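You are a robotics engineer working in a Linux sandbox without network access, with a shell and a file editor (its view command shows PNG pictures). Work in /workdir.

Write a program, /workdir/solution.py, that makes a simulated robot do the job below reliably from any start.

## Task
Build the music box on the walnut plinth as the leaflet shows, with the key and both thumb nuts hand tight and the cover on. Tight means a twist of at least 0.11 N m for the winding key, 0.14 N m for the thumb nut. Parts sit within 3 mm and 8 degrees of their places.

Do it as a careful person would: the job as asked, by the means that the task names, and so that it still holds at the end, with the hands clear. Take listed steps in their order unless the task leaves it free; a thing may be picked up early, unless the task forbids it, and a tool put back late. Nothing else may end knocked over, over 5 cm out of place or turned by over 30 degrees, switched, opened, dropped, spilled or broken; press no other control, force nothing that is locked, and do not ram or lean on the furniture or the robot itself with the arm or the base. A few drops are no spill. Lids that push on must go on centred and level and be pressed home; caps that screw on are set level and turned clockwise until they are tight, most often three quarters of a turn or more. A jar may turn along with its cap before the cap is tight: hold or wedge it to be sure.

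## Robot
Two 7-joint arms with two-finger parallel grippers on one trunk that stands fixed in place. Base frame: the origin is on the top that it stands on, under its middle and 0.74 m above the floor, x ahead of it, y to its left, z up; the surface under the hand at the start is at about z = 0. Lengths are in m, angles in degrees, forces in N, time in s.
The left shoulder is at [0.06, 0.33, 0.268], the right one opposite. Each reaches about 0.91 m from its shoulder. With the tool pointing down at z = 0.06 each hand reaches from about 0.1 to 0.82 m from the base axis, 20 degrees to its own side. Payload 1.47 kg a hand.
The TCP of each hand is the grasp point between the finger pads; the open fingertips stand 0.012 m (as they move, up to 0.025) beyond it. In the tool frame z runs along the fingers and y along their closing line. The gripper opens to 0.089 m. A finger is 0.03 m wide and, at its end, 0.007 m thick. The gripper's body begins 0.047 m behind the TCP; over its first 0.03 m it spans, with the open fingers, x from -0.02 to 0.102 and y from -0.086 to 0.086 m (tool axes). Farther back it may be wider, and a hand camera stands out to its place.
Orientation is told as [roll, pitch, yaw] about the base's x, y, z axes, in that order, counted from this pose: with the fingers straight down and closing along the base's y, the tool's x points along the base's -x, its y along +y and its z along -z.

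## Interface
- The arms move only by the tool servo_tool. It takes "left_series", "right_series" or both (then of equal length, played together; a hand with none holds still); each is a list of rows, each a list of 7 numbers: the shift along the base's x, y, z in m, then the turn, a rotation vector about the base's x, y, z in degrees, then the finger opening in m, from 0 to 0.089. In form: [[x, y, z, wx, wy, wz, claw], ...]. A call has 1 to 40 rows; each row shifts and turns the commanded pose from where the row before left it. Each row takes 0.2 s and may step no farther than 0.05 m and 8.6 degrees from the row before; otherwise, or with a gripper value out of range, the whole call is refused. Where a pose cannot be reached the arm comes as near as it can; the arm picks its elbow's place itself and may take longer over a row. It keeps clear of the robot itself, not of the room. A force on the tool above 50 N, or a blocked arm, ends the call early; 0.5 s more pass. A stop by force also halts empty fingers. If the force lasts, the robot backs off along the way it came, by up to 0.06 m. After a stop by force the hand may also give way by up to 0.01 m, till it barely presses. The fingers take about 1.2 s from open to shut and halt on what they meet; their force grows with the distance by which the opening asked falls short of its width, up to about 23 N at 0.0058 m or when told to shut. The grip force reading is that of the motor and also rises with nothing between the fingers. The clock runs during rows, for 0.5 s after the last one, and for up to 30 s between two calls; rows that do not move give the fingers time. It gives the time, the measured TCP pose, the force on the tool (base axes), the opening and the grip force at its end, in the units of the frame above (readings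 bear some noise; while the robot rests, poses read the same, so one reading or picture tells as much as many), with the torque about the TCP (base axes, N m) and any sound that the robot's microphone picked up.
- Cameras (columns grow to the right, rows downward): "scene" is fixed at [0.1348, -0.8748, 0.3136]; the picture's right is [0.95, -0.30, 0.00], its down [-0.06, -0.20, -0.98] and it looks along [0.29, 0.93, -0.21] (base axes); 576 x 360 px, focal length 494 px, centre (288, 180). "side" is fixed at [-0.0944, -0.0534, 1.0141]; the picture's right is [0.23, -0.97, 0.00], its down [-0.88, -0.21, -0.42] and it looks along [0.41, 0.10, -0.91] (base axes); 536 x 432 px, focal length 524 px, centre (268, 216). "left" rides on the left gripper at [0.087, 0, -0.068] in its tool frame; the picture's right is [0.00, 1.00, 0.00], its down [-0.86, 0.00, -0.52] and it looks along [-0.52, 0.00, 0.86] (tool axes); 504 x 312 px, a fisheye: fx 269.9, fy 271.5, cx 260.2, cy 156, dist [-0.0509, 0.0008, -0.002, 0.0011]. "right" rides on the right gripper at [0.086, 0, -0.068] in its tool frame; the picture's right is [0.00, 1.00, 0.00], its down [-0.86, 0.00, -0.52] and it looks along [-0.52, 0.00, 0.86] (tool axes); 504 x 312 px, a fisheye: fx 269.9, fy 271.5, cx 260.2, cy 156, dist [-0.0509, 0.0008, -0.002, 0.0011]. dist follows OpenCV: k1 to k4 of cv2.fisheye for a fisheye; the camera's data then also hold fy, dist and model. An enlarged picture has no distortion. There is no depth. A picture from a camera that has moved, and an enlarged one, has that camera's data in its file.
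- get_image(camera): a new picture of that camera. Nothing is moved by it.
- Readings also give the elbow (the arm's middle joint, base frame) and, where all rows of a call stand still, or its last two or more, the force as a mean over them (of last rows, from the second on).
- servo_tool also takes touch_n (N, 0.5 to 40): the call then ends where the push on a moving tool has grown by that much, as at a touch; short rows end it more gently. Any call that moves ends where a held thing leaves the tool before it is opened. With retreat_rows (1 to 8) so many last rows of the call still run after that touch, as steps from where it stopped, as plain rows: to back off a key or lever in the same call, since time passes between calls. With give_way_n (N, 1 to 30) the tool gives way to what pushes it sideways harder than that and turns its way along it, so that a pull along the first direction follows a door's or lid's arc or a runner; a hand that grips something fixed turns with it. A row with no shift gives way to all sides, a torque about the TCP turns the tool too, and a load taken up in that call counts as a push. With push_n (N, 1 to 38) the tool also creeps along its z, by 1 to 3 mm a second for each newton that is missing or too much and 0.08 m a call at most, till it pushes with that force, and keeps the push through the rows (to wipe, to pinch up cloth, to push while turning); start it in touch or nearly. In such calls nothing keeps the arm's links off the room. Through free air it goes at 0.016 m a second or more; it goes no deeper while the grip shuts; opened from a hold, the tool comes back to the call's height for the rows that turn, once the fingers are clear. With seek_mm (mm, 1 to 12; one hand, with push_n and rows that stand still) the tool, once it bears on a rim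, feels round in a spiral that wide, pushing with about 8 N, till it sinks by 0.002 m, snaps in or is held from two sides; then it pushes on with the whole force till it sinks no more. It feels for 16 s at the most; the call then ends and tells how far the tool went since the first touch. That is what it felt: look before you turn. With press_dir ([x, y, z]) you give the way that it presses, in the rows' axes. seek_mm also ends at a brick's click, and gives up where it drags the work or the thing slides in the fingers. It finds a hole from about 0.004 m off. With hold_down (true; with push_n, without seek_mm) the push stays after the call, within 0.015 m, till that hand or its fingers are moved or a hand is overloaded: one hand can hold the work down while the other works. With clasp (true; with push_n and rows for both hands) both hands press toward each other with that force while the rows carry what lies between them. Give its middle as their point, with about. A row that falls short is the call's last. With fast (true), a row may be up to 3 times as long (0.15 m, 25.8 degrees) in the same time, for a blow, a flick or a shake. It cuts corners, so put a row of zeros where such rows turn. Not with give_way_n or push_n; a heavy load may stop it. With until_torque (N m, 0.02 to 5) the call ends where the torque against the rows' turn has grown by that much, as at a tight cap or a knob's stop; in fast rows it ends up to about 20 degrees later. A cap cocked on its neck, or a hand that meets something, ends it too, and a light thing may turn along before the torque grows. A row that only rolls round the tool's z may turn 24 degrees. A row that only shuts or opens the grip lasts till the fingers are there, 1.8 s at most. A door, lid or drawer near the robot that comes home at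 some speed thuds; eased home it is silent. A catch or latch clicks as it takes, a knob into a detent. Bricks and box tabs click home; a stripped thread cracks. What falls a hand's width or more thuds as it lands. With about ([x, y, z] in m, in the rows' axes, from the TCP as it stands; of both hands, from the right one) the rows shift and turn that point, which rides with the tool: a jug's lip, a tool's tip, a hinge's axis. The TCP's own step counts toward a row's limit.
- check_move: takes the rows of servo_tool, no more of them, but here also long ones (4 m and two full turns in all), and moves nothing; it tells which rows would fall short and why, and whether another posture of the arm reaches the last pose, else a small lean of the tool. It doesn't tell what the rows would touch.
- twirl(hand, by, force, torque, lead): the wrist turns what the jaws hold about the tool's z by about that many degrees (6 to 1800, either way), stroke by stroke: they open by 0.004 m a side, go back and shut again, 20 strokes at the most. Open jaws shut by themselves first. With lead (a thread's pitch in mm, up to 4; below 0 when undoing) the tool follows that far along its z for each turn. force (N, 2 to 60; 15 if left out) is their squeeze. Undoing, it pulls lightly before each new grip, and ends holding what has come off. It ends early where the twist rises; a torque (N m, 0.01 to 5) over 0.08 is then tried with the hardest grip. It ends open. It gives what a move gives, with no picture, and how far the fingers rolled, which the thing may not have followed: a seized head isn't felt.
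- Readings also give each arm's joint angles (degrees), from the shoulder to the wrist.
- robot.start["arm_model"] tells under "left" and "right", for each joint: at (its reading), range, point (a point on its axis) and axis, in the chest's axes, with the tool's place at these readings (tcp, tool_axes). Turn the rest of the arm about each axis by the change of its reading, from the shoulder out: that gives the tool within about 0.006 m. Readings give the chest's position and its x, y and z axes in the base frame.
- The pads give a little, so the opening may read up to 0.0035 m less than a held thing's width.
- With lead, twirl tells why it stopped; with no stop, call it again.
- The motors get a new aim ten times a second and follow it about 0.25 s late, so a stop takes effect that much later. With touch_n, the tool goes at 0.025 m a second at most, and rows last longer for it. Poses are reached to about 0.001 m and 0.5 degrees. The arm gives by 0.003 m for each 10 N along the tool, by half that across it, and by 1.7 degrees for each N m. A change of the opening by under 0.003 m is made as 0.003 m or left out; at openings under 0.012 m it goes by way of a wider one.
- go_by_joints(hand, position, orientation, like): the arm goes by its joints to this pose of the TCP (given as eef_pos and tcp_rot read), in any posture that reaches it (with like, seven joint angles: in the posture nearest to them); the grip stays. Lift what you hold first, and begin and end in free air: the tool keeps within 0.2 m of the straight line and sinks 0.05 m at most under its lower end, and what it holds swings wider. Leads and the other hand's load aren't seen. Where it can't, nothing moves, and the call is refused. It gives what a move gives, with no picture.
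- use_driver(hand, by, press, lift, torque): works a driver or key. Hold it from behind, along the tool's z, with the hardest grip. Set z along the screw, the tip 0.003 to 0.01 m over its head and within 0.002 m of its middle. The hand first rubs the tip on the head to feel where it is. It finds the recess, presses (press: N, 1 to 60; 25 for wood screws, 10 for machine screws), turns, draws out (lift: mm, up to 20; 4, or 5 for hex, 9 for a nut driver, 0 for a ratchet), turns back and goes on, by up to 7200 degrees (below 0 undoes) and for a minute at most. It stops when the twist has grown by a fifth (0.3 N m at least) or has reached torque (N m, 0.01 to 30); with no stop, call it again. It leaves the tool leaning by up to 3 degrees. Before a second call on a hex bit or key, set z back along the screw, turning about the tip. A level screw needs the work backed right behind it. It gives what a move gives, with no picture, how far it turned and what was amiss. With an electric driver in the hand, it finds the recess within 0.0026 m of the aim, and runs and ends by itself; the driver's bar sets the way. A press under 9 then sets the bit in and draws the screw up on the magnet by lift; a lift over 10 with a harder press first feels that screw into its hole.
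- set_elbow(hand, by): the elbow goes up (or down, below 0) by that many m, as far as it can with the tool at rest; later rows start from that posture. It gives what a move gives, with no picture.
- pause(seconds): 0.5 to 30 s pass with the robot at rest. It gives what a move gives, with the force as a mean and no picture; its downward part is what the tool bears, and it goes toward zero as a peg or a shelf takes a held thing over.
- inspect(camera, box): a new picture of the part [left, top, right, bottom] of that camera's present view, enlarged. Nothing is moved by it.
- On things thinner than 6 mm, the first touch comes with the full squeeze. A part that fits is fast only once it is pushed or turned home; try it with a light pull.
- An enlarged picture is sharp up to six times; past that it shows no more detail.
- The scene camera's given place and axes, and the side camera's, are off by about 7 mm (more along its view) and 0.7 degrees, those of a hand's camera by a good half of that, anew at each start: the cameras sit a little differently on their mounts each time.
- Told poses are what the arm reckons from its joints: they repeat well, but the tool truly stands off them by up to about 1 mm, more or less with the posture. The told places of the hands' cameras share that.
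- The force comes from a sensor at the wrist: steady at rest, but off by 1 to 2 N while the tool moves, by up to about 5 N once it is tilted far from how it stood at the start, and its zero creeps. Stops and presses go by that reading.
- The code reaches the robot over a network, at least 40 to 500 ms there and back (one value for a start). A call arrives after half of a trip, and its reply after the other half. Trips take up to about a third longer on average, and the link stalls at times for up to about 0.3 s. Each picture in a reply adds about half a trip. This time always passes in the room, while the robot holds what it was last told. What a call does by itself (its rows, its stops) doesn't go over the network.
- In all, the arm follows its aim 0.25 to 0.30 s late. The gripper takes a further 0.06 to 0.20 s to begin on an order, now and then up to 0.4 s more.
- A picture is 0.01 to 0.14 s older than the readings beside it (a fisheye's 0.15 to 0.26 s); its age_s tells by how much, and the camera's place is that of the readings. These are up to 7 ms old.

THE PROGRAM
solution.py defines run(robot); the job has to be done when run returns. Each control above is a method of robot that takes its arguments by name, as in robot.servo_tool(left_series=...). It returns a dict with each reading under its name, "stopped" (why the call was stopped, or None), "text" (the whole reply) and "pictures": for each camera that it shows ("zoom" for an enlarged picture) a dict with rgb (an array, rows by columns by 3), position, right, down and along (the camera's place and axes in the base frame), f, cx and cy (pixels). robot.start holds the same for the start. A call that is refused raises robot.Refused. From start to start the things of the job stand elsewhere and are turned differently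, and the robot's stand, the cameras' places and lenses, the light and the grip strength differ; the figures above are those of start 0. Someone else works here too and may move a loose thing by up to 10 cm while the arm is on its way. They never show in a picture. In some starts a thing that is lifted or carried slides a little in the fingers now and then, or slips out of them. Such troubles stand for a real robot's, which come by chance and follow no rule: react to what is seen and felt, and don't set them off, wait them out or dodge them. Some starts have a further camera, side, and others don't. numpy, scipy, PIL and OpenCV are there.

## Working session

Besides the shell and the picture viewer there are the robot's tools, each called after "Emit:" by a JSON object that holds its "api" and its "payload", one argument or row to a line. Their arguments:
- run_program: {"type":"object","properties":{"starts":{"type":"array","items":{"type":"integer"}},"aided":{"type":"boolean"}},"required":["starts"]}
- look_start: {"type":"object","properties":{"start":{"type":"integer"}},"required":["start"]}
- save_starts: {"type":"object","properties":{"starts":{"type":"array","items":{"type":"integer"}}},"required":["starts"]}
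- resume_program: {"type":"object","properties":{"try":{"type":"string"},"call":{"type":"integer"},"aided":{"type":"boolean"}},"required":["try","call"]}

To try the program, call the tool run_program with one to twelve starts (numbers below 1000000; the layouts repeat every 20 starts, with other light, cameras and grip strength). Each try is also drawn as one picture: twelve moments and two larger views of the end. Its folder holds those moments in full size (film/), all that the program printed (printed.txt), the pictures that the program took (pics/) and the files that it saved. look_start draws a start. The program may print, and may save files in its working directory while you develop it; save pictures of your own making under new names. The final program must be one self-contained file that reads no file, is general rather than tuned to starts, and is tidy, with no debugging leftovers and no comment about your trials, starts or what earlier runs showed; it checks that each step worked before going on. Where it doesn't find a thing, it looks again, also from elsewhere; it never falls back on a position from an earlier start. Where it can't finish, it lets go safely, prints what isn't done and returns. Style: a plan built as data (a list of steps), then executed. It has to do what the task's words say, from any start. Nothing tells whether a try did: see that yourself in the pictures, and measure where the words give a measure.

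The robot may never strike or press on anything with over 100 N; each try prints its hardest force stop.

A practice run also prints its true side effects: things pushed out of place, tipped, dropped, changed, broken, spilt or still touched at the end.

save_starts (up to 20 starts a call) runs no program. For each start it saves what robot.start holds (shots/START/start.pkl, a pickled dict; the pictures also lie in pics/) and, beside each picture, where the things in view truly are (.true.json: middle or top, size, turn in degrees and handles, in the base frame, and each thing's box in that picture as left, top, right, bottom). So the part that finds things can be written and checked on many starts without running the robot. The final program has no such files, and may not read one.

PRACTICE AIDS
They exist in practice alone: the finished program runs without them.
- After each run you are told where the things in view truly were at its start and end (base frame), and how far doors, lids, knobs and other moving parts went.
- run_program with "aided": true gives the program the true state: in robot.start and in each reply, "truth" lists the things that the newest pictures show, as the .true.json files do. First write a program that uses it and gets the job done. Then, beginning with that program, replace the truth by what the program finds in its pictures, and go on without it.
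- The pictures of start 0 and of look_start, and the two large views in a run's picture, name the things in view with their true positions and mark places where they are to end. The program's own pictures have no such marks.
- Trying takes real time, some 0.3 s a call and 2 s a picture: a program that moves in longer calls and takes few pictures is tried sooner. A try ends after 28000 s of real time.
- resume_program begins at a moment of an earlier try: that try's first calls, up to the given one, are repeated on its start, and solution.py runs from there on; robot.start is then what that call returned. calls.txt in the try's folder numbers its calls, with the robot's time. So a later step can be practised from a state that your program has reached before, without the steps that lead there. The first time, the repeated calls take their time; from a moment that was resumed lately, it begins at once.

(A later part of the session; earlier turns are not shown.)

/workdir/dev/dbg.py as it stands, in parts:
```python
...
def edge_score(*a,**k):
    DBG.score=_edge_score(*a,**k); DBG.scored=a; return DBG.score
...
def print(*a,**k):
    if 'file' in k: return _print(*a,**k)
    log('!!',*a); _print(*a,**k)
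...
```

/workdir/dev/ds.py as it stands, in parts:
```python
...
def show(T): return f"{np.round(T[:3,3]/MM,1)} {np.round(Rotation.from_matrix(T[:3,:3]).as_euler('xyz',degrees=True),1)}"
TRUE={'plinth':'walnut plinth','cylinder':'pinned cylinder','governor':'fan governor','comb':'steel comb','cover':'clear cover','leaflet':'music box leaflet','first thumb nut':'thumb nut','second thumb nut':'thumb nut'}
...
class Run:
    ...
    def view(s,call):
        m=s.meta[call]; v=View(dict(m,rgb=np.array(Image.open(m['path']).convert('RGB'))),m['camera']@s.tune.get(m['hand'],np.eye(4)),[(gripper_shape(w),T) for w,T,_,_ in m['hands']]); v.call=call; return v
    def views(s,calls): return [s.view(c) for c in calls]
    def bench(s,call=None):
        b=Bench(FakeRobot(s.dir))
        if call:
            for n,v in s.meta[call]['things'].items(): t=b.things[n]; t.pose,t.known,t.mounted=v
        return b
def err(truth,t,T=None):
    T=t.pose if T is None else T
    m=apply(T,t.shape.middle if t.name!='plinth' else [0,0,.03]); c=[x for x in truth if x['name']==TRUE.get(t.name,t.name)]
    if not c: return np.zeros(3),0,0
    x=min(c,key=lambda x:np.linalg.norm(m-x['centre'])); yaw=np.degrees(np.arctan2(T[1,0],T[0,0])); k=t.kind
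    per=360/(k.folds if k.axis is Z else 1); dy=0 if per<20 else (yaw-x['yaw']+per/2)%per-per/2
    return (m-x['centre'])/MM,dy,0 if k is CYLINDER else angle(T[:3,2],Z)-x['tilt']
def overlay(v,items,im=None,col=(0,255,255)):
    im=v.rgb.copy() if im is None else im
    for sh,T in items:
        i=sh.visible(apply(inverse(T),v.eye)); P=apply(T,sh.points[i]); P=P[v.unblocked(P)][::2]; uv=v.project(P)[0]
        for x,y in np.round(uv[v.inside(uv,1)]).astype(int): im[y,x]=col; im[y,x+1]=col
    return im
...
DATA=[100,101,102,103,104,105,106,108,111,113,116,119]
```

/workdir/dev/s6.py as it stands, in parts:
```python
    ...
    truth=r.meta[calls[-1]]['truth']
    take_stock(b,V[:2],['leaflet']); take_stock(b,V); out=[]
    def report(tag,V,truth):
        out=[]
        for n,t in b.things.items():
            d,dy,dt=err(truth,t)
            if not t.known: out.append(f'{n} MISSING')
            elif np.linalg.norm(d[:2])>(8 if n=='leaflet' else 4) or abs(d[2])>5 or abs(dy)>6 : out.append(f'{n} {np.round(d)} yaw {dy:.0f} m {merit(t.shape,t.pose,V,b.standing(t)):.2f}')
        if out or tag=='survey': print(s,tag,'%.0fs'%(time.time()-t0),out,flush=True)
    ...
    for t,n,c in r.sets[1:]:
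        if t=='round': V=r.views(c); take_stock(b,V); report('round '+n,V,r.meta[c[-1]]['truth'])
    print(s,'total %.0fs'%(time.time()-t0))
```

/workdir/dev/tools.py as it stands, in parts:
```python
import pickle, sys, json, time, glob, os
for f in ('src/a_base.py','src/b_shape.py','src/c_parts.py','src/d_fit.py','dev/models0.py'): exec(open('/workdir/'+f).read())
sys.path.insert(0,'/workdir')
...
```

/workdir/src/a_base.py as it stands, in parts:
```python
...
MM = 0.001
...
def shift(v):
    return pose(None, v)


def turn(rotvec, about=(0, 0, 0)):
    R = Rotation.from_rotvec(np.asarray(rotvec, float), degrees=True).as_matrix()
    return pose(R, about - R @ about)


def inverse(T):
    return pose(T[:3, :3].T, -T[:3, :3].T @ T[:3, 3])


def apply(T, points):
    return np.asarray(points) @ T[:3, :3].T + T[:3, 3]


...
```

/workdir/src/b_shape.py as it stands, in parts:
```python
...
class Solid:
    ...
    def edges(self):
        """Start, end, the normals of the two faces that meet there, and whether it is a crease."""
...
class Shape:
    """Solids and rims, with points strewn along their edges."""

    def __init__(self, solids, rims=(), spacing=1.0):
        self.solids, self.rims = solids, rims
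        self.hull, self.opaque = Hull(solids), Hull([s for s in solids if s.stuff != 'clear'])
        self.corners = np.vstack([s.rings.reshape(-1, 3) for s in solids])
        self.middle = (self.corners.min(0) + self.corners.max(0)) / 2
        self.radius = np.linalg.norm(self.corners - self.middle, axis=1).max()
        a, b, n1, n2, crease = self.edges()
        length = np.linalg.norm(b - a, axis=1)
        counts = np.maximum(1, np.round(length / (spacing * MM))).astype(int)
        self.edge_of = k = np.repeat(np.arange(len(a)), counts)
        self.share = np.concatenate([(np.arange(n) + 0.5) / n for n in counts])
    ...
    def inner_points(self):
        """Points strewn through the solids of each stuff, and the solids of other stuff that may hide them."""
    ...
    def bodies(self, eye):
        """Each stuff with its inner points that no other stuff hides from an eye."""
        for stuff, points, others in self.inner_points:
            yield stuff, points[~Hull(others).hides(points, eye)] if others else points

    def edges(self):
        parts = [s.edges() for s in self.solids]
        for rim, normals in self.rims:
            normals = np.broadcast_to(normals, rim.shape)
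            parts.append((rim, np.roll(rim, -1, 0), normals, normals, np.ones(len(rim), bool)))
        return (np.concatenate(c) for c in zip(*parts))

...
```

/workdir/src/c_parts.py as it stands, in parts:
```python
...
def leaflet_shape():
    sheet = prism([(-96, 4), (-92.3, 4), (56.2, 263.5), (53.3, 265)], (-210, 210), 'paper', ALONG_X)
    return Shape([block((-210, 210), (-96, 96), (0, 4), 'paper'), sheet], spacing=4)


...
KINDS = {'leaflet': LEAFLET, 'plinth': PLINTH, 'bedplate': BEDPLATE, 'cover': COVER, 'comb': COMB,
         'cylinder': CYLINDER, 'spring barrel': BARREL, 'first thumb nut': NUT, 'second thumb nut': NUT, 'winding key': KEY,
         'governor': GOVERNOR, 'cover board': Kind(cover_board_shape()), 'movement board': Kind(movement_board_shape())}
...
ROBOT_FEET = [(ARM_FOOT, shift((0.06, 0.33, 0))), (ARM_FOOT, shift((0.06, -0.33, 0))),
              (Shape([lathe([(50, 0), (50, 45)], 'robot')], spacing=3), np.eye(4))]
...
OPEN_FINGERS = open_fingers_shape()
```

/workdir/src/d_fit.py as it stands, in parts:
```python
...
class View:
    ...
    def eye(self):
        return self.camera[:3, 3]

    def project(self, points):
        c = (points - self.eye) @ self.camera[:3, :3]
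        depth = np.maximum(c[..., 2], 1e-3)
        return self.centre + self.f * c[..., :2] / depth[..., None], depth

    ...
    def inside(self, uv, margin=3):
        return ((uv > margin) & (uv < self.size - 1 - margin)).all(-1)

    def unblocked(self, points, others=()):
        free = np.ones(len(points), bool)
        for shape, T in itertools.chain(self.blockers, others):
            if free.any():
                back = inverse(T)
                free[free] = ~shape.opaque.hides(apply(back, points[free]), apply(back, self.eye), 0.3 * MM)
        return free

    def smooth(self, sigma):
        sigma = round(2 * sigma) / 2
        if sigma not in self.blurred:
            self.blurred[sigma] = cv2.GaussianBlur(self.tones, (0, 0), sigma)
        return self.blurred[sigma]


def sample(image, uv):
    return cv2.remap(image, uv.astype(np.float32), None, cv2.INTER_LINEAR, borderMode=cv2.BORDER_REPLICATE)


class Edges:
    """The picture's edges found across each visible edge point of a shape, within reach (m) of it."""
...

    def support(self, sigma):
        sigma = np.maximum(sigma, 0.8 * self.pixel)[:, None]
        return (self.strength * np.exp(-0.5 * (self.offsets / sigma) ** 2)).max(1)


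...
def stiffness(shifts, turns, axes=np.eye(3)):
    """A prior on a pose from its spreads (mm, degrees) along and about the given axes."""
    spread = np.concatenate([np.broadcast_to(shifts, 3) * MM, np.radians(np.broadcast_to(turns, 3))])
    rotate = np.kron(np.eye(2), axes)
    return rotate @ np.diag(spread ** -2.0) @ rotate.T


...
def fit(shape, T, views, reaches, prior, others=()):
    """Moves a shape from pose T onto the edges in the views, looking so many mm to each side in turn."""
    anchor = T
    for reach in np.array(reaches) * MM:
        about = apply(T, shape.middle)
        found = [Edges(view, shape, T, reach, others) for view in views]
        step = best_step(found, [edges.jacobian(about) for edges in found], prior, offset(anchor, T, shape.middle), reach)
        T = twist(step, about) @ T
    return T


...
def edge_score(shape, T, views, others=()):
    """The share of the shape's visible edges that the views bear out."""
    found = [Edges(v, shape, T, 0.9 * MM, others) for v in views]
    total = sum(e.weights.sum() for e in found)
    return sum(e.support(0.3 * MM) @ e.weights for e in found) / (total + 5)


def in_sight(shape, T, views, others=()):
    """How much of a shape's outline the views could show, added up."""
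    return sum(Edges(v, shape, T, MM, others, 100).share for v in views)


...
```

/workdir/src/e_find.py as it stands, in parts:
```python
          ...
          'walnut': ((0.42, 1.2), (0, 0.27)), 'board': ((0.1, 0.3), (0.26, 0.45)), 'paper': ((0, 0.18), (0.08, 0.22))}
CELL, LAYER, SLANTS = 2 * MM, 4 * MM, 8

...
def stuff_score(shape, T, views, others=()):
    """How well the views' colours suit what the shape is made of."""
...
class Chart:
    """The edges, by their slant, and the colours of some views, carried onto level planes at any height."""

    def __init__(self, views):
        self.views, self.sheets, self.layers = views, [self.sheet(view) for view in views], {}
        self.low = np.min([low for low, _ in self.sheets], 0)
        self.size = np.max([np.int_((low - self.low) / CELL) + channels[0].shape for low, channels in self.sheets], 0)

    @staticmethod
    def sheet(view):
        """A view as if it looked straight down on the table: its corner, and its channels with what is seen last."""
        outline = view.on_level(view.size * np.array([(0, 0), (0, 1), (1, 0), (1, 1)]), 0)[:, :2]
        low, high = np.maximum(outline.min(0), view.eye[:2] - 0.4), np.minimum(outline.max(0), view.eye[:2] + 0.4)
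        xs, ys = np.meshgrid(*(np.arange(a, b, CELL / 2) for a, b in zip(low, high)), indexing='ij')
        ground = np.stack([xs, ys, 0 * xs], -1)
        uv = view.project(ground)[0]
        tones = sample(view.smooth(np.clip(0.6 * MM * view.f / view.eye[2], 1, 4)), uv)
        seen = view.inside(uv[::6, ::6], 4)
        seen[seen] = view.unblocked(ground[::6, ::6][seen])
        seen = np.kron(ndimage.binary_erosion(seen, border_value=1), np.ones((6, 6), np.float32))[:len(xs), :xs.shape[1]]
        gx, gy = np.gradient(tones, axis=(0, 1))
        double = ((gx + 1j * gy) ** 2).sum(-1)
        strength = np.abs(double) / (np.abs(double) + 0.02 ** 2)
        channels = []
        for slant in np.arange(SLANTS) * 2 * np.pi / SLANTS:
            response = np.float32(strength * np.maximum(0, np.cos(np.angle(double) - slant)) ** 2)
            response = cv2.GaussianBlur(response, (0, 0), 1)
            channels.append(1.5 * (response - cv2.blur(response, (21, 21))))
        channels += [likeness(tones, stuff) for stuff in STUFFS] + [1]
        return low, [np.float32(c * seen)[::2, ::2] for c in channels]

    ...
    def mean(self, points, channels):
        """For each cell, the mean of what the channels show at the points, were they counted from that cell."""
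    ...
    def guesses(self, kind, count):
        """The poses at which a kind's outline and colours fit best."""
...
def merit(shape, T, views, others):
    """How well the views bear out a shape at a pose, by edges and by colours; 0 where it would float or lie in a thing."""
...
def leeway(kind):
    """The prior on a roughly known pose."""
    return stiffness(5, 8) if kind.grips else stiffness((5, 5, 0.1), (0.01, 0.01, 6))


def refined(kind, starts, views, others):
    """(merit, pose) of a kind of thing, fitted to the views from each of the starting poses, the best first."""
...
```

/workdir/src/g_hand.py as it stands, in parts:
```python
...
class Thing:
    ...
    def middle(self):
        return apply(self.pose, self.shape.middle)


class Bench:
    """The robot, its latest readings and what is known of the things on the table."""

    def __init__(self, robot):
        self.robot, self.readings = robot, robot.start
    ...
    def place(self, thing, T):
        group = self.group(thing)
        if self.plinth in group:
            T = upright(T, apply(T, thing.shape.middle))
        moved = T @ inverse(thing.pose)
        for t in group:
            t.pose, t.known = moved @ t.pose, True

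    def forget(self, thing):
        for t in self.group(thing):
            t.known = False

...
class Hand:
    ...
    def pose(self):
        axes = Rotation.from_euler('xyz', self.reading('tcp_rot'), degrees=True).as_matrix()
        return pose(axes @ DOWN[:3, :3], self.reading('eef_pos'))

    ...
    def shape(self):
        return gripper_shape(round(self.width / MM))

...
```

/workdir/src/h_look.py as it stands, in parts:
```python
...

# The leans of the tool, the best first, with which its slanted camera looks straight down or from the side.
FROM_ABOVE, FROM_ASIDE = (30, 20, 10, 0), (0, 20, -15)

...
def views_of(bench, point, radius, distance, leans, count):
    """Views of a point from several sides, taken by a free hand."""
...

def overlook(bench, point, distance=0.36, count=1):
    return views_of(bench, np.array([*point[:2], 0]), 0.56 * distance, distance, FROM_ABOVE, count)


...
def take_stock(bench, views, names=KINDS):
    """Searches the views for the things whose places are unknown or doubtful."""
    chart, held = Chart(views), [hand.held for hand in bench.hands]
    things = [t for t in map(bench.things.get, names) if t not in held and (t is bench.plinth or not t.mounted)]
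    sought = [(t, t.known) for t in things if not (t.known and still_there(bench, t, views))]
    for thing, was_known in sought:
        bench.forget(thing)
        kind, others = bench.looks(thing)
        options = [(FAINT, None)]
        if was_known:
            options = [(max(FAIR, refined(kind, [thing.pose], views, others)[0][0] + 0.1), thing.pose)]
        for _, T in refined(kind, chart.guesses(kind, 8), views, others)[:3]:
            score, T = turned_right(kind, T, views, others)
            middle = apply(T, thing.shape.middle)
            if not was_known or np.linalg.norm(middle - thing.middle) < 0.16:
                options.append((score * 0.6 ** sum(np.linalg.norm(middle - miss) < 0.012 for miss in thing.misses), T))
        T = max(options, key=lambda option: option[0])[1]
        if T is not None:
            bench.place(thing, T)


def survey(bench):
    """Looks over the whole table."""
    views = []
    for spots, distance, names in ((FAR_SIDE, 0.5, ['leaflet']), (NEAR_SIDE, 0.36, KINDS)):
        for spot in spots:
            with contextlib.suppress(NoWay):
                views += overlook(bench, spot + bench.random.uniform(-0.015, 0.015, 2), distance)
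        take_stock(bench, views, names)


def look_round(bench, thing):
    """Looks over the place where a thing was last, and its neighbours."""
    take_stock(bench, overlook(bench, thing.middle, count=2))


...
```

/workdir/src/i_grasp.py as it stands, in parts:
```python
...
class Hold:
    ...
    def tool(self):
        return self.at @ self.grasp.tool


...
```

View /workdir/pics/t.png

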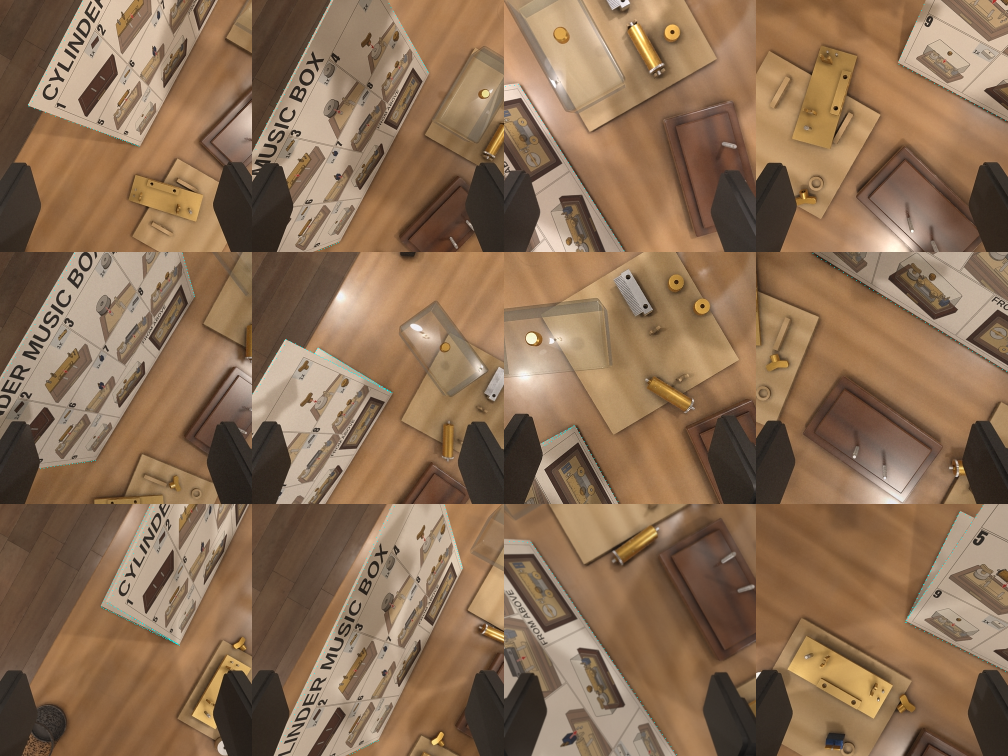

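```bash
cd /workdir; python3 - <<'EOF'
def sub(path, a, b, n=1):
    s=open(path).read(); assert s.count(a)>=1, (path,a); open(path,'w').write(s.replace(a,b) if n==0 else s.replace(a,b,n))
sub('src/b_shape.py','''    """Solids and rims, with points strewn along their edges."""

    def __init__(self, solids, rims=(), spacing=1.0):
        self.solids, self.rims = solids, rims
''','''    """Solids and rims, with points strewn along their edges. Its grain tells how coarsely it is matched to pictures."""

    def __init__(self, solids, rims=(), spacing=1.0, grain=1):
        self.solids, self.rims, self.grain = solids, rims, grain
''')
sub('src/c_parts.py',"sheet], spacing=4)","sheet], spacing=4, grain=3)")
sub('src/d_fit.py','''    found = [Edges(v, shape, T, 0.9 * MM, others) for v in views]
    total = sum(e.weights.sum() for e in found)
    return sum(e.support(0.3 * MM) @ e.weights for e in found) / (total + 5)''','''    found = [Edges(v, shape, T, 0.9 * MM * shape.grain ** 2, others) for v in views]
    total = sum(e.weights.sum() for e in found)
    return sum(e.support(shape.grain) @ e.weights for e in found) / (total + 5)''')
sub('src/d_fit.py','''    def support(self, sigma):
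        sigma = np.maximum(sigma, 0.8 * self.pixel)[:, None]''','''    def support(self, grain):
        sigma = grain * np.maximum(0.3 * MM, 0.8 * self.pixel)[:, None]''')
sub('src/d_fit.py',"    for reach in np.array(reaches) * MM:\n        about","    for reach in np.array(reaches) * MM * shape.grain:\n        about")
s=open('src/e_find.py').read()
s=s.replace("CELL, LAYER, SLANTS = 2 * MM, 4 * MM, 8","SLANTS = 8")
s=s.replace('''    def __init__(self, views):
        self.views, self.sheets, self.layers = views, [self.sheet(view) for view in views], {}
''','''    def __init__(self, views, grain=1):
        self.cell, self.storey = 2 * MM * grain, 4 * MM * grain
        self.views, self.sheets, self.layers = views, [self.sheet(view) for view in views], {}
''')
s=s.replace('''    @staticmethod
    def sheet(view):''','''    def sheet(self, view):''').replace("CELL","self.cell").replace("LAYER","self.storey")
s=s.replace("np.clip(0.6 * MM * view.f / view.eye[2], 1, 4)","np.clip(0.3 * self.cell * view.f / view.eye[2], 1, 4)")
s=s.replace("stiffness((5, 5, 0.1), (0.01, 0.01, 6))","stiffness((5 * kind.shape.grain, 5 * kind.shape.grain, 0.1), (0.01, 0.01, 6))")
open('src/e_find.py','w').write(s)
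sub('src/h_look.py',"    chart, held = Chart(views), [hand.held for hand in bench.hands]","    chart, held = functools.cache(lambda grain: Chart(views, grain)), [hand.held for hand in bench.hands]")
sub('src/h_look.py',"refined(kind, chart.guesses(kind, 8), views, others)[:3]:","refined(kind, chart(kind.shape.grain).guesses(kind, 8), views, others)[:3]:")
sub('src/h_look.py',"options.append((score * 0.6 ** sum(np.linalg.norm(middle - miss) < 0.012 for miss in thing.misses), T))","options.append((score * thing.likelihood(middle), T))")
sub('src/g_hand.py','''        return apply(self.pose, self.shape.middle)
''','''        return apply(self.pose, self.shape.middle)

    def likelihood(self, place):
        """Less than 1 where it was sought in vain and, for a part, on the table's far side."""
        near = np.clip((0.6 - place[0]) / 0.1, 0.3, 1) if self.kind.grips else 1
        return near * 0.6 ** sum(np.linalg.norm(place - miss) < 0.012 for miss in self.misses)
''')
sub('src/h_look.py','''def overlook(bench, point, distance=0.36, count=1):
    return views_of(bench, np.array([*point[:2], 0]), 0.56 * distance, distance, FROM_ABOVE, count)
''','''def overlook(bench, point, distance, leans, count):
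    return views_of(bench, np.array([*point[:2], 0]), 0.56 * distance, distance, leans, count)
''')
sub('src/h_look.py',"uniform(-0.015, 0.015, 2), distance)","uniform(-0.015, 0.015, 2), distance, FROM_ABOVE, 1)")
sub('src/h_look.py',"overlook(bench, thing.middle, count=2)","overlook(bench, thing.middle, 0.36, ASLANT, 2)")
sub('src/h_look.py','''looks straight down or from the side.
FROM_ABOVE, FROM_ASIDE = (30, 20, 10, 0), (0, 20, -15)''','''looks straight down, aslant or from the side.
FROM_ABOVE, ASLANT, FROM_ASIDE = (30, 20, 10, 0), (12, 0, 22), (0, 20, -15)''')
EOF
cat > dev/s9.py <<'EOF'
exec(open('/workdir/dev/ds.py').read())
for s in map(int,sys.argv[1:]):
    r=Run(f'029_start{s}'); b=r.bench(); calls=r.sets[0][2]; V=r.views(calls); t0=time.time(); t=b.things['leaflet']; truth=r.truth
    for W in (V[:2],V):
        t.known=False; take_stock(b,W,['leaflet']); d,dy,dt=err(truth,t); print(s,t.known,np.round(d),'%.0f'%dy,'m %.2f'%merit(t.shape,t.pose,W,[]),[round(float(m),2) for m,_ in refined(t.kind,[t.pose@l for l in t.kind.lookalikes],W,[])],'%.0fs'%(time.time()-t0),end=' | ')
    print(flush=True)
EOF
export OMP_NUM_THREADS=1 OPENBLAS_NUM_THREADS=1; (timeout 570 python3 dev/s9.py 100 101 102 103 104 105 > /tmp/a.txt 2>&1 &  timeout 570 python3 dev/s9.py 106 108 111 113 116 119 > /tmp/b.txt 2>&1; wait); cat /tmp/a.txt /tmp/b.txt | cut -c1-400
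```

```text
100 True [109.   7.  -1.] 180 m 0.47 [0.47, 0.43, 0.11, 0.1] 1s | 100 True [ 0. -1. -0.] -0 m 0.58 [0.59, 0.43, 0.08, 0.05] 3s | 
101 True [-0. -1. -0.] 1 m 0.70 [0.71, 0.43, 0.07, 0.06] 1s | 101 True [ 0. -1. -1.] 0 m 0.65 [0.68, 0.51, 0.09, 0.07] 3s | 
102 True [-1.  0. -0.] -0 m 0.40 [0.4, 0.08, 0.06, 0.05] 1s | 102 True [-1.  1. -0.] -0 m 0.40 [0.41, 0.24, 0.09, 0.06] 3s | 
103 True [ 0. -2. -0.] 0 m 0.63 [0.63, 0.24, 0.06, 0.03] 1s | 103 True [ 0. -1. -0.] 0 m 0.58 [0.59, 0.41, 0.04, 0.02] 3s | 
104 True [ 1. -2. -0.] -0 m 0.64 [0.64, 0.4, 0.04, 0.03] 1s | 104 True [ 1. -2. -0.] -0 m 0.57 [0.56, 0.44, 0.04, 0.02] 3s | 
105 True [ 0. -0. -0.] -0 m 0.74 [0.74, 0.37, 0.06, 0.05] 1s | 105 True [ 0. -0. -0.] -0 m 0.56 [0.67, 0.47, 0.07, 0.05] 3s | 
106 True [ 1. -1. -0.] -0 m 0.70 [0.7, 0.31, 0.05, 0.03] 1s | 106 True [ 0. -1. -0.] -0 m 0.67 [0.67, 0.45, 0.04, 0.04] 3s | 
108 True [110. -27.  -0.] -180 m 0.42 [0.42, 0.39, 0.1, 0.09] 1s | 108 True [ 1.  0. -1.] -0 m 0.65 [0.65, 0.44, 0.09, 0.04] 3s | 
111 True [ 1.  1. -0.] 0 m 0.65 [0.65, 0.25, 0.07, 0.03] 1s | 111 True [ 1.  1. -0.] 0 m 0.63 [0.63, 0.47, 0.05, 0.03] 3s | 
113 True [ 0. -1. -0.] -0 m 0.61 [0.61, 0.43, 0.09, 0.07] 1s | 113 True [ 1. -1. -0.] -0 m 0.64 [0.64, 0.49, 0.08, 0.07] 3s | 
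116 True [ 0. -1. -0.] -0 m 0.64 [0.64, 0.32, 0.09, 0.07] 1s | 116 True [ 1. -1. -0.] -0 m 0.61 [0.6, 0.38, 0.09, 0.05] 4s | 
119 True [ 1. -2. -0.] -0 m 0.65 [0.66, 0.28, 0.04, 0.04] 1s | 119 True [ 1. -1. -0.] -0 m 0.64 [0.63, 0.42, 0.05, 0.03] 3s | 
```

```bash
cd /workdir; python3 - <<'EOF'
def sub(path, a, b, n=1):
    s=open(path).read(); assert s.count(a)>=1, (path,a); open(path,'w').write(s.replace(a,b) if n==0 else s.replace(a,b,n))
sub('src/h_look.py',"        take_stock(bench, views, names)\n","        bench.forget(bench.things['leaflet'])\n        take_stock(bench, views, names)\n")
sub('dev/s6.py',"take_stock(b,V[:2],['leaflet']); take_stock(b,V)","take_stock(b,V)")
sub('dev/s6.py',"if t=='round':","if 0:")
sub('dev/s6.py',"abs(d[2])>5","abs(d[2])>9")
EOF
export OMP_NUM_THREADS=1 OPENBLAS_NUM_THREADS=1; (timeout 570 python3 dev/s6.py 100 101 102 103 104 105 > /tmp/a.txt 2>&1 &  timeout 570 python3 dev/s6.py 106 108 111 113 116 119 > /tmp/b.txt 2>&1; wait); cat /tmp/a.txt /tmp/b.txt | grep -v total | cut -c1-400
```

```text
100 survey 71s []
101 survey 77s ['spring barrel [ 1.  1. 12.] yaw 0 m 0.41', 'cover board [-0.  1. -0.] yaw 180 m 0.39']
102 survey 75s ['spring barrel [ 421. -505.   20.] yaw 0 m 0.69', 'governor [ 0.  0. 10.] yaw 0 m 0.33', 'movement board MISSING']
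103 survey 82s ['governor [ 2. -3. -8.] yaw -57 m 0.18', 'cover board [264. 134.  -1.] yaw 95 m 0.33']
104 survey 82s []
105 survey 77s ['comb [-3. -1.  0.] yaw 180 m 0.41', 'cylinder MISSING']
106 survey 70s []
108 survey 75s []
111 survey 69s ['comb [374. 278. -12.] yaw -176 m 0.90', 'second thumb nut MISSING']
113 survey 83s []
116 survey 79s ['governor [ 1.  1. -0.] yaw -40 m 0.46']
119 survey 77s []
```

```bash
cd /workdir; cat > dev/s10.py <<'EOF'
exec(open('/workdir/dev/ds.py').read())
def true_pose(t,truth,k=0):
    x=[x for x in truth if x['name']==TRUE.get(t.name,t.name)][k]; mid=t.shape.middle if t.name!='plinth' else np.array([0,0,.03])
    return shift(np.array(x['centre']))@turn(Z*x['yaw'])@turn(X*(x['tilt'] if t.name=='winding key' else 0))@shift(-mid)
ims=[]
for s,n,off in ((102,'spring barrel',(421,-505,20)),(102,'spring barrel',(0,0,0)),(102,'movement board',(0,0,0)),(103,'cover board',(0,0,0)),(105,'cylinder',(0,0,0)),(111,'comb',(374,278,-12))):
    r=Run(f'029_start{s}'); calls=r.sets[0][2]; V=r.views(calls); b=r.bench(); t=b.things[n]; truth=r.meta[calls[-1]]['truth']
    T=shift(np.array(off)*MM)@true_pose(t,truth); oth=[(u.shape,true_pose(u,truth)) for u in b.things.values() if u is not t and 'board' not in u.name]
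    m,T2=refined(t.kind,[T],V,oth)[0]; W=sorted(V,key=lambda v:-in_sight(t.shape,T,[v],oth))[:2]
    print(s,n,show(T),'merit %.2f edge %.2f stuff %.2f sight %.2f'%(m,edge_score(t.shape,T2,V,oth),stuff_score(t.shape,T2,V,oth),in_sight(t.shape,T2,V,oth)))
    ims+=[overlay(v,[(t.shape,T2)]) for v in W]
sheet(ims,4,scale=0.62)
EOF
python3 dev/s10.py
```

```text
102 spring barrel [ 619. -202.   20.] [0. 0. 8.] merit 0.01 edge 0.08 stuff 0.00 sight 0.20
102 spring barrel [198. 303.   0.] [0. 0. 8.] merit 0.37 edge 0.64 stuff 0.29 sight 2.67
102 movement board [275.  170.    0.5] [  0.   0. -90.] merit 0.19 edge 0.48 stuff 0.00 sight 2.82
103 cover board [ 255.  -376.     0.5] [  0.   0. -95.] merit 0.31 edge 0.55 stuff 0.29 sight 2.20
105 cylinder [ 280. -275.   19.] [ 0.  0. 18.] merit 0.20 edge 0.25 stuff 0.64 sight 3.53
111 comb [ 626.1 -156.5    4. ] [  0.   0. -94.] merit 0.16 edge 0.31 stuff 0.19 sight 0.52
```

View /workdir/pics/t.png

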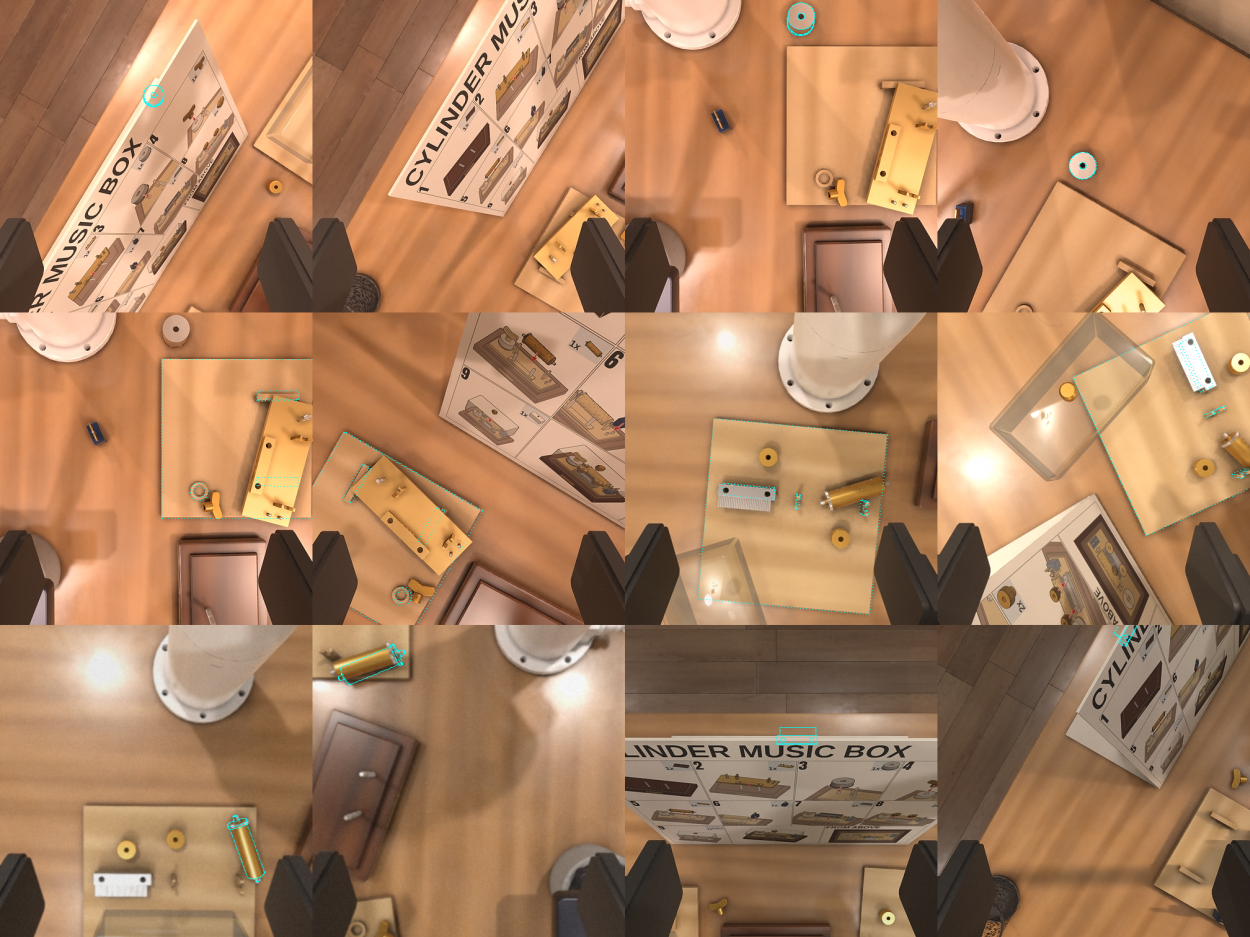

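```bash
cd /workdir; cat > dev/s11.py <<'EOF'
exec(open('/workdir/dev/ds.py').read())
def true_pose(t,truth,k=0):
    x=[x for x in truth if x['name']==TRUE.get(t.name,t.name)][k]; mid=t.shape.middle if t.name!='plinth' else np.array([0,0,.03])
    return shift(np.array(x['centre']))@turn(Z*x['yaw'])@turn(X*(x['tilt'] if t.name=='winding key' else 0))@shift(-mid)
rows=[]
for s in DATA:
    r=Run(f'029_start{s}'); b=r.bench(); truth=r.meta[r.sets[0][2][-1]]['truth']
    try: P={n:true_pose(t,truth) for n,t in b.things.items()}
    except IndexError: continue
    for hi,h in enumerate(('left','right')):
        V=r.views([c for c in r.sets[0][2] if r.meta[c]['hand']==h])
        if not V: continue
        tab=np.median(np.concatenate([v.smooth(2)[::8,::8].reshape(-1,3) for v in V[1:]]),0)
        c0=sorted(r.meta)[hi]; v=r.view(c0); tool=r.meta[c0]['hands'][hi][1]; v.camera=tool@inverse(r.meta[V[0].call]['hands'][hi][1])@V[0].camera
        pts=OPEN_FINGERS.inner_points[0][1]; fing=np.median(sample(v.smooth(3),v.project(apply(tool,pts))[0][None])[0],0)
        got={}
        for n,t in b.things.items():
            if n in('cover','second thumb nut','winding key','cylinder'): continue
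            oth=[(u.shape,P[m]) for m,u in b.things.items() if m!=n]
            for v in V:
                for stuff,pts in t.shape.bodies(apply(inverse(P[n]),v.eye)):
                    pts=apply(P[n],pts); uv=v.project(pts)[0]; uv=uv[v.inside(uv)&v.unblocked(pts,oth)]
                    if len(uv)>6: got.setdefault(stuff,[]).extend(sample(v.smooth(1),uv[None])[0])
        got={k:np.median(v,0) for k,v in got.items()}; got['table']=tab; got['finger']=fing; rows.append(got)
        print(s,h[0],' '.join(f"{k[:5]} {got[k][1]:.2f} {got[k][2]:.2f}" if k in got else ' '*15 for k in ('table','finger','steel','brass','board','paper','walnut','blue')))
for k in ('steel','brass','board','paper','walnut','blue'):
    for ref in (None,'table','finger'):
        a=np.array([g[k]-(g[ref] if ref else 0) for g in rows if k in g]); print(k,ref,a.mean(0)[1:],a.std(0)[1:],end=' | ')
    print()
EOF
python3 dev/s11.py
```

```text
100 l table 0.42 0.36 finge 0.21 0.14 steel 0.16 0.11 brass 0.40 0.58 board 0.35 0.36 paper 0.23 0.17 walnu 0.41 0.18 blue -0.09 -0.19
100 r table 0.37 0.28 finge 0.18 0.10 steel 0.09 0.01                 board 0.32 0.30 paper 0.21 0.13 walnu 0.52 0.22                
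101 l table 0.36 0.34 finge 0.15 0.13 steel 0.13 0.13 brass 0.34 0.56 board 0.30 0.34 paper 0.15 0.13 walnu 0.37 0.18 blue -0.13 -0.17
101 r table 0.39 0.33 finge 0.18 0.13 steel 0.10 0.06                 board 0.33 0.35 paper 0.27 0.20 walnu 0.50 0.25                
102 l table 0.58 0.39 finge 0.37 0.18 steel 0.34 0.17 brass 0.52 0.59 board 0.51 0.39 paper 0.36 0.20 walnu 0.45 0.17 blue 0.07 -0.16
102 r table 0.40 0.34 finge 0.21 0.15 steel 0.12 0.08                 board 0.32 0.34 paper 0.31 0.24 walnu 0.53 0.27                
103 l table 0.43 0.38 finge 0.22 0.17 steel 0.22 0.22 brass 0.39 0.59 board 0.37 0.39 paper 0.21 0.19                 blue -0.13 -0.22
103 r table 0.39 0.35 finge 0.25 0.17 steel 0.14 0.08 brass 0.44 0.62 board 0.38 0.38 paper 0.26 0.20 walnu 0.58 0.29                
104 l table 0.37 0.38 finge 0.16 0.15 steel 0.15 0.19 brass 0.35 0.59 board 0.32 0.39 paper 0.16 0.17 walnu 0.37 0.20 blue -0.11 -0.18
104 r table 0.26 0.32 finge 0.09 0.12 steel -0.02 0.05                 board 0.22 0.35                 walnu 0.42 0.25                
105 l table 0.38 0.33 finge 0.17 0.13 steel 0.10 0.07 brass 0.35 0.53 board 0.32 0.34 paper 0.18 0.16 walnu 0.45 0.21 blue -0.15 -0.21
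105 r table 0.36 0.30 finge 0.19 0.13 steel 0.03 0.01 brass 0.40 0.57 board 0.32 0.33 paper 0.31 0.16 walnu 0.48 0.22                
106 l table 0.40 0.36 finge 0.18 0.14 steel 0.16 0.16 brass 0.36 0.56 board 0.34 0.36 paper 0.19 0.17 walnu 0.39 0.19 blue -0.16 -0.21
106 r table 0.35 0.33 finge 0.20 0.14 steel 0.06 0.04                 board 0.34 0.35 paper 0.29 0.21 walnu 0.50 0.24                
108 l table 0.38 0.35 finge 0.17 0.13 steel 0.14 0.13 brass 0.36 0.57 board 0.32 0.36 paper 0.16 0.15 walnu 0.32 0.16 blue -0.09 -0.17
108 r table 0.35 0.35 finge 0.18 0.15 steel 0.08 0.08                 board 0.31 0.37 paper 0.17 0.17 walnu 0.51 0.28                
111 l table 0.39 0.32 finge 0.19 0.12 steel 0.10 0.07 brass 0.37 0.55 board 0.35 0.35 paper 0.21 0.16 walnu 0.40 0.16 blue -0.09 -0.19
113 l table 0.39 0.33 finge 0.19 0.13 steel 0.12 0.07 brass 0.35 0.53 board 0.33 0.35 paper 0.16 0.12 walnu 0.40 0.17 blue -0.06 -0.20
113 r table 0.37 0.30 finge 0.19 0.13 steel 0.09 0.06                 board 0.34 0.36                 walnu 0.52 0.26                
116 l table 0.39 0.37 finge 0.19 0.17 steel 0.16 0.14 brass 0.40 0.62 board 0.34 0.38 paper 0.18 0.18 walnu 0.34 0.18 blue -0.18 -0.23
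116 r table 0.33 0.34 finge 0.17 0.15 steel 0.10 0.10                 board 0.31 0.37 paper 0.18 0.17 walnu 0.52 0.28                
119 l table 0.41 0.34 finge 0.18 0.12 steel 0.16 0.12 brass 0.36 0.54 board 0.34 0.35 paper 0.18 0.14 walnu 0.28 0.12 blue -0.10 -0.17
119 r table 0.34 0.30 finge 0.15 0.10 steel 0.08 0.04                 board 0.31 0.33 paper 0.23 0.15 walnu 0.49 0.22                
steel None [0.12 0.1 ] [0.07 0.05] | steel table [-0.26 -0.24] [0.03 0.03] | steel finger [-0.07 -0.04] [0.04 0.04] | 
brass None [0.38 0.57] [0.05 0.03] | brass table [-0.02  0.22] [0.03 0.02] | brass finger [0.18 0.43] [0.02 0.01] | 
board None [0.33 0.36] [0.05 0.02] | board table [-0.05  0.02] [0.02 0.01] | board finger [0.14 0.22] [0.01 0.01] | 
paper None [0.22 0.17] [0.06 0.03] | paper table [-0.17 -0.17] [0.05 0.03] | paper finger [0.02 0.03] [0.04 0.02] | 
walnut None [0.44 0.21] [0.08 0.04] | walnut table [ 0.06 -0.12] [0.1  0.06] | walnut finger [0.25 0.08] [0.08 0.05] | 
blue None [-0.1  -0.19] [0.06 0.02] | blue table [-0.51 -0.55] [0.04 0.03] | blue finger [-0.3  -0.33] [0.04 0.03] | 
```

```bash
cd /workdir; cat > dev/s12.py <<'EOF'
exec(open('/workdir/dev/ds.py').read())
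def true_pose(t,truth,k=0):
    x=[x for x in truth if x['name']==TRUE.get(t.name,t.name)][k]; mid=t.shape.middle if t.name!='plinth' else np.array([0,0,.03])
    return shift(np.array(x['centre']))@turn(Z*x['yaw'])@turn(X*(x['tilt'] if t.name=='winding key' else 0))@shift(-mid)
got={}
for s in DATA:
    r=Run(f'029_start{s}'); b=r.bench(); truth=r.meta[r.sets[0][2][-1]]['truth']
    try: P={n:true_pose(t,truth) for n,t in b.things.items()}
    except IndexError: continue
    for hi,h in enumerate(('left','right')):
        V=r.views([c for c in sorted(r.meta)[2:] if r.meta[c]['hand']==h])
        if not V: continue
        c0=sorted(r.meta)[hi]; v=r.view(c0); tool=r.meta[c0]['hands'][hi][1]; v.camera=tool@inverse(r.meta[V[0].call]['hands'][hi][1])@V[0].camera
        pts=OPEN_FINGERS.inner_points[0][1]; fing=np.median(sample(v.smooth(3),v.project(apply(tool,pts))[0][None])[0],0)*(0,1,1)
        for v in V[1:5]:
            g=np.array([(x,y,0) for x in np.arange(.12,.45,.02) for y in np.arange(-.4,.4,.02)]); uv=v.project(g)[0]; al=ROBOT_FEET+[(u.shape,P[m]) for m,u in b.things.items()]
            uv=uv[v.inside(uv)&v.unblocked(g+Z*.001,al)]
            if len(uv): got.setdefault('table',[]).extend(sample(v.smooth(1),uv[None])[0]-fing)
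        for n,t in b.things.items():
            if n in('second thumb nut',): continue
            oth=[(u.shape,P[m]) for m,u in b.things.items() if m!=n]
            for v in V:
                for stuff,pts in t.shape.bodies(apply(inverse(P[n]),v.eye)):
                    pts=apply(P[n],pts); uv=v.project(pts)[0]; uv=uv[v.inside(uv)&v.unblocked(pts,oth)]
                    if len(uv)>3: got.setdefault(stuff+' '+n,[]).extend(sample(v.smooth(1),uv[None])[0]-fing)
for k in sorted(got): a=np.array(got[k]); print('%-24s'%k,len(a),np.percentile(a[:,1],[5,20,50,80,95]),np.percentile(a[:,2],[5,20,50,80,95]),'glare %.2f'%(a[:,0]>5.4).mean())
EOF
python3 dev/s12.py
```

```text
blue governor            3595 [-0.54 -0.48 -0.33 -0.06  0.14] [-0.49 -0.44 -0.33 -0.11  0.06] glare 0.00
board cover board        8682 [0.03 0.1  0.14 0.17 0.22] [0.12 0.19 0.22 0.25 0.29] glare 0.00
board movement board     5873 [0.11 0.13 0.15 0.17 0.2 ] [0.19 0.2  0.22 0.24 0.28] glare 0.00
brass bedplate           7626 [0.05 0.14 0.18 0.27 0.39] [0.32 0.39 0.43 0.52 0.71] glare 0.04
brass cover              4470 [-0.18  0.1   0.25  0.32  0.44] [0.01 0.37 0.62 0.67 0.76] glare 0.15
brass cylinder           3025 [0.08 0.23 0.28 0.33 0.42] [0.36 0.57 0.64 0.67 0.73] glare 0.02
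brass governor           637 [-0.11  0.08  0.21  0.3   0.47] [-0.13  0.12  0.33  0.57  0.73] glare 0.01
brass spring barrel      57 [0.27 0.32 0.36 0.43 0.6 ] [0.29 0.32 0.39 0.56 0.75] glare 0.00
brass winding key        6674 [-0.1   0.19  0.26  0.35  0.48] [0.22 0.49 0.62 0.67 0.76] glare 0.06
paper leaflet            811 [-0.06 -0.03  0.    0.13  0.22] [-0.02 -0.    0.02  0.08  0.2 ] glare 0.03
steel bedplate           1154 [-0.05  0.02  0.1   0.17  0.22] [-0.02  0.08  0.22  0.36  0.44] glare 0.02
steel comb               6620 [-0.19 -0.13 -0.1  -0.07 -0.01] [-0.13 -0.1  -0.08 -0.05  0.02] glare 0.11
steel cylinder           616 [-0.07 -0.02  0.09  0.28  0.48] [-0.04 -0.    0.11  0.36  0.65] glare 0.02
steel plinth             471 [-0.09 -0.07 -0.04 -0.    0.1 ] [-0.07 -0.05 -0.03 -0.    0.03] glare 0.03
steel spring barrel      3036 [-0.12 -0.08 -0.06  0.    0.2 ] [-0.08 -0.06 -0.04  0.03  0.22] glare 0.13
table                    8475 [0.17 0.23 0.26 0.29 0.31] [0.13 0.2  0.24 0.28 0.3 ] glare 0.00
walnut plinth            4715 [0.02 0.17 0.29 0.37 0.42] [-0.03  0.03  0.1   0.16  0.2 ] glare 0.01
```

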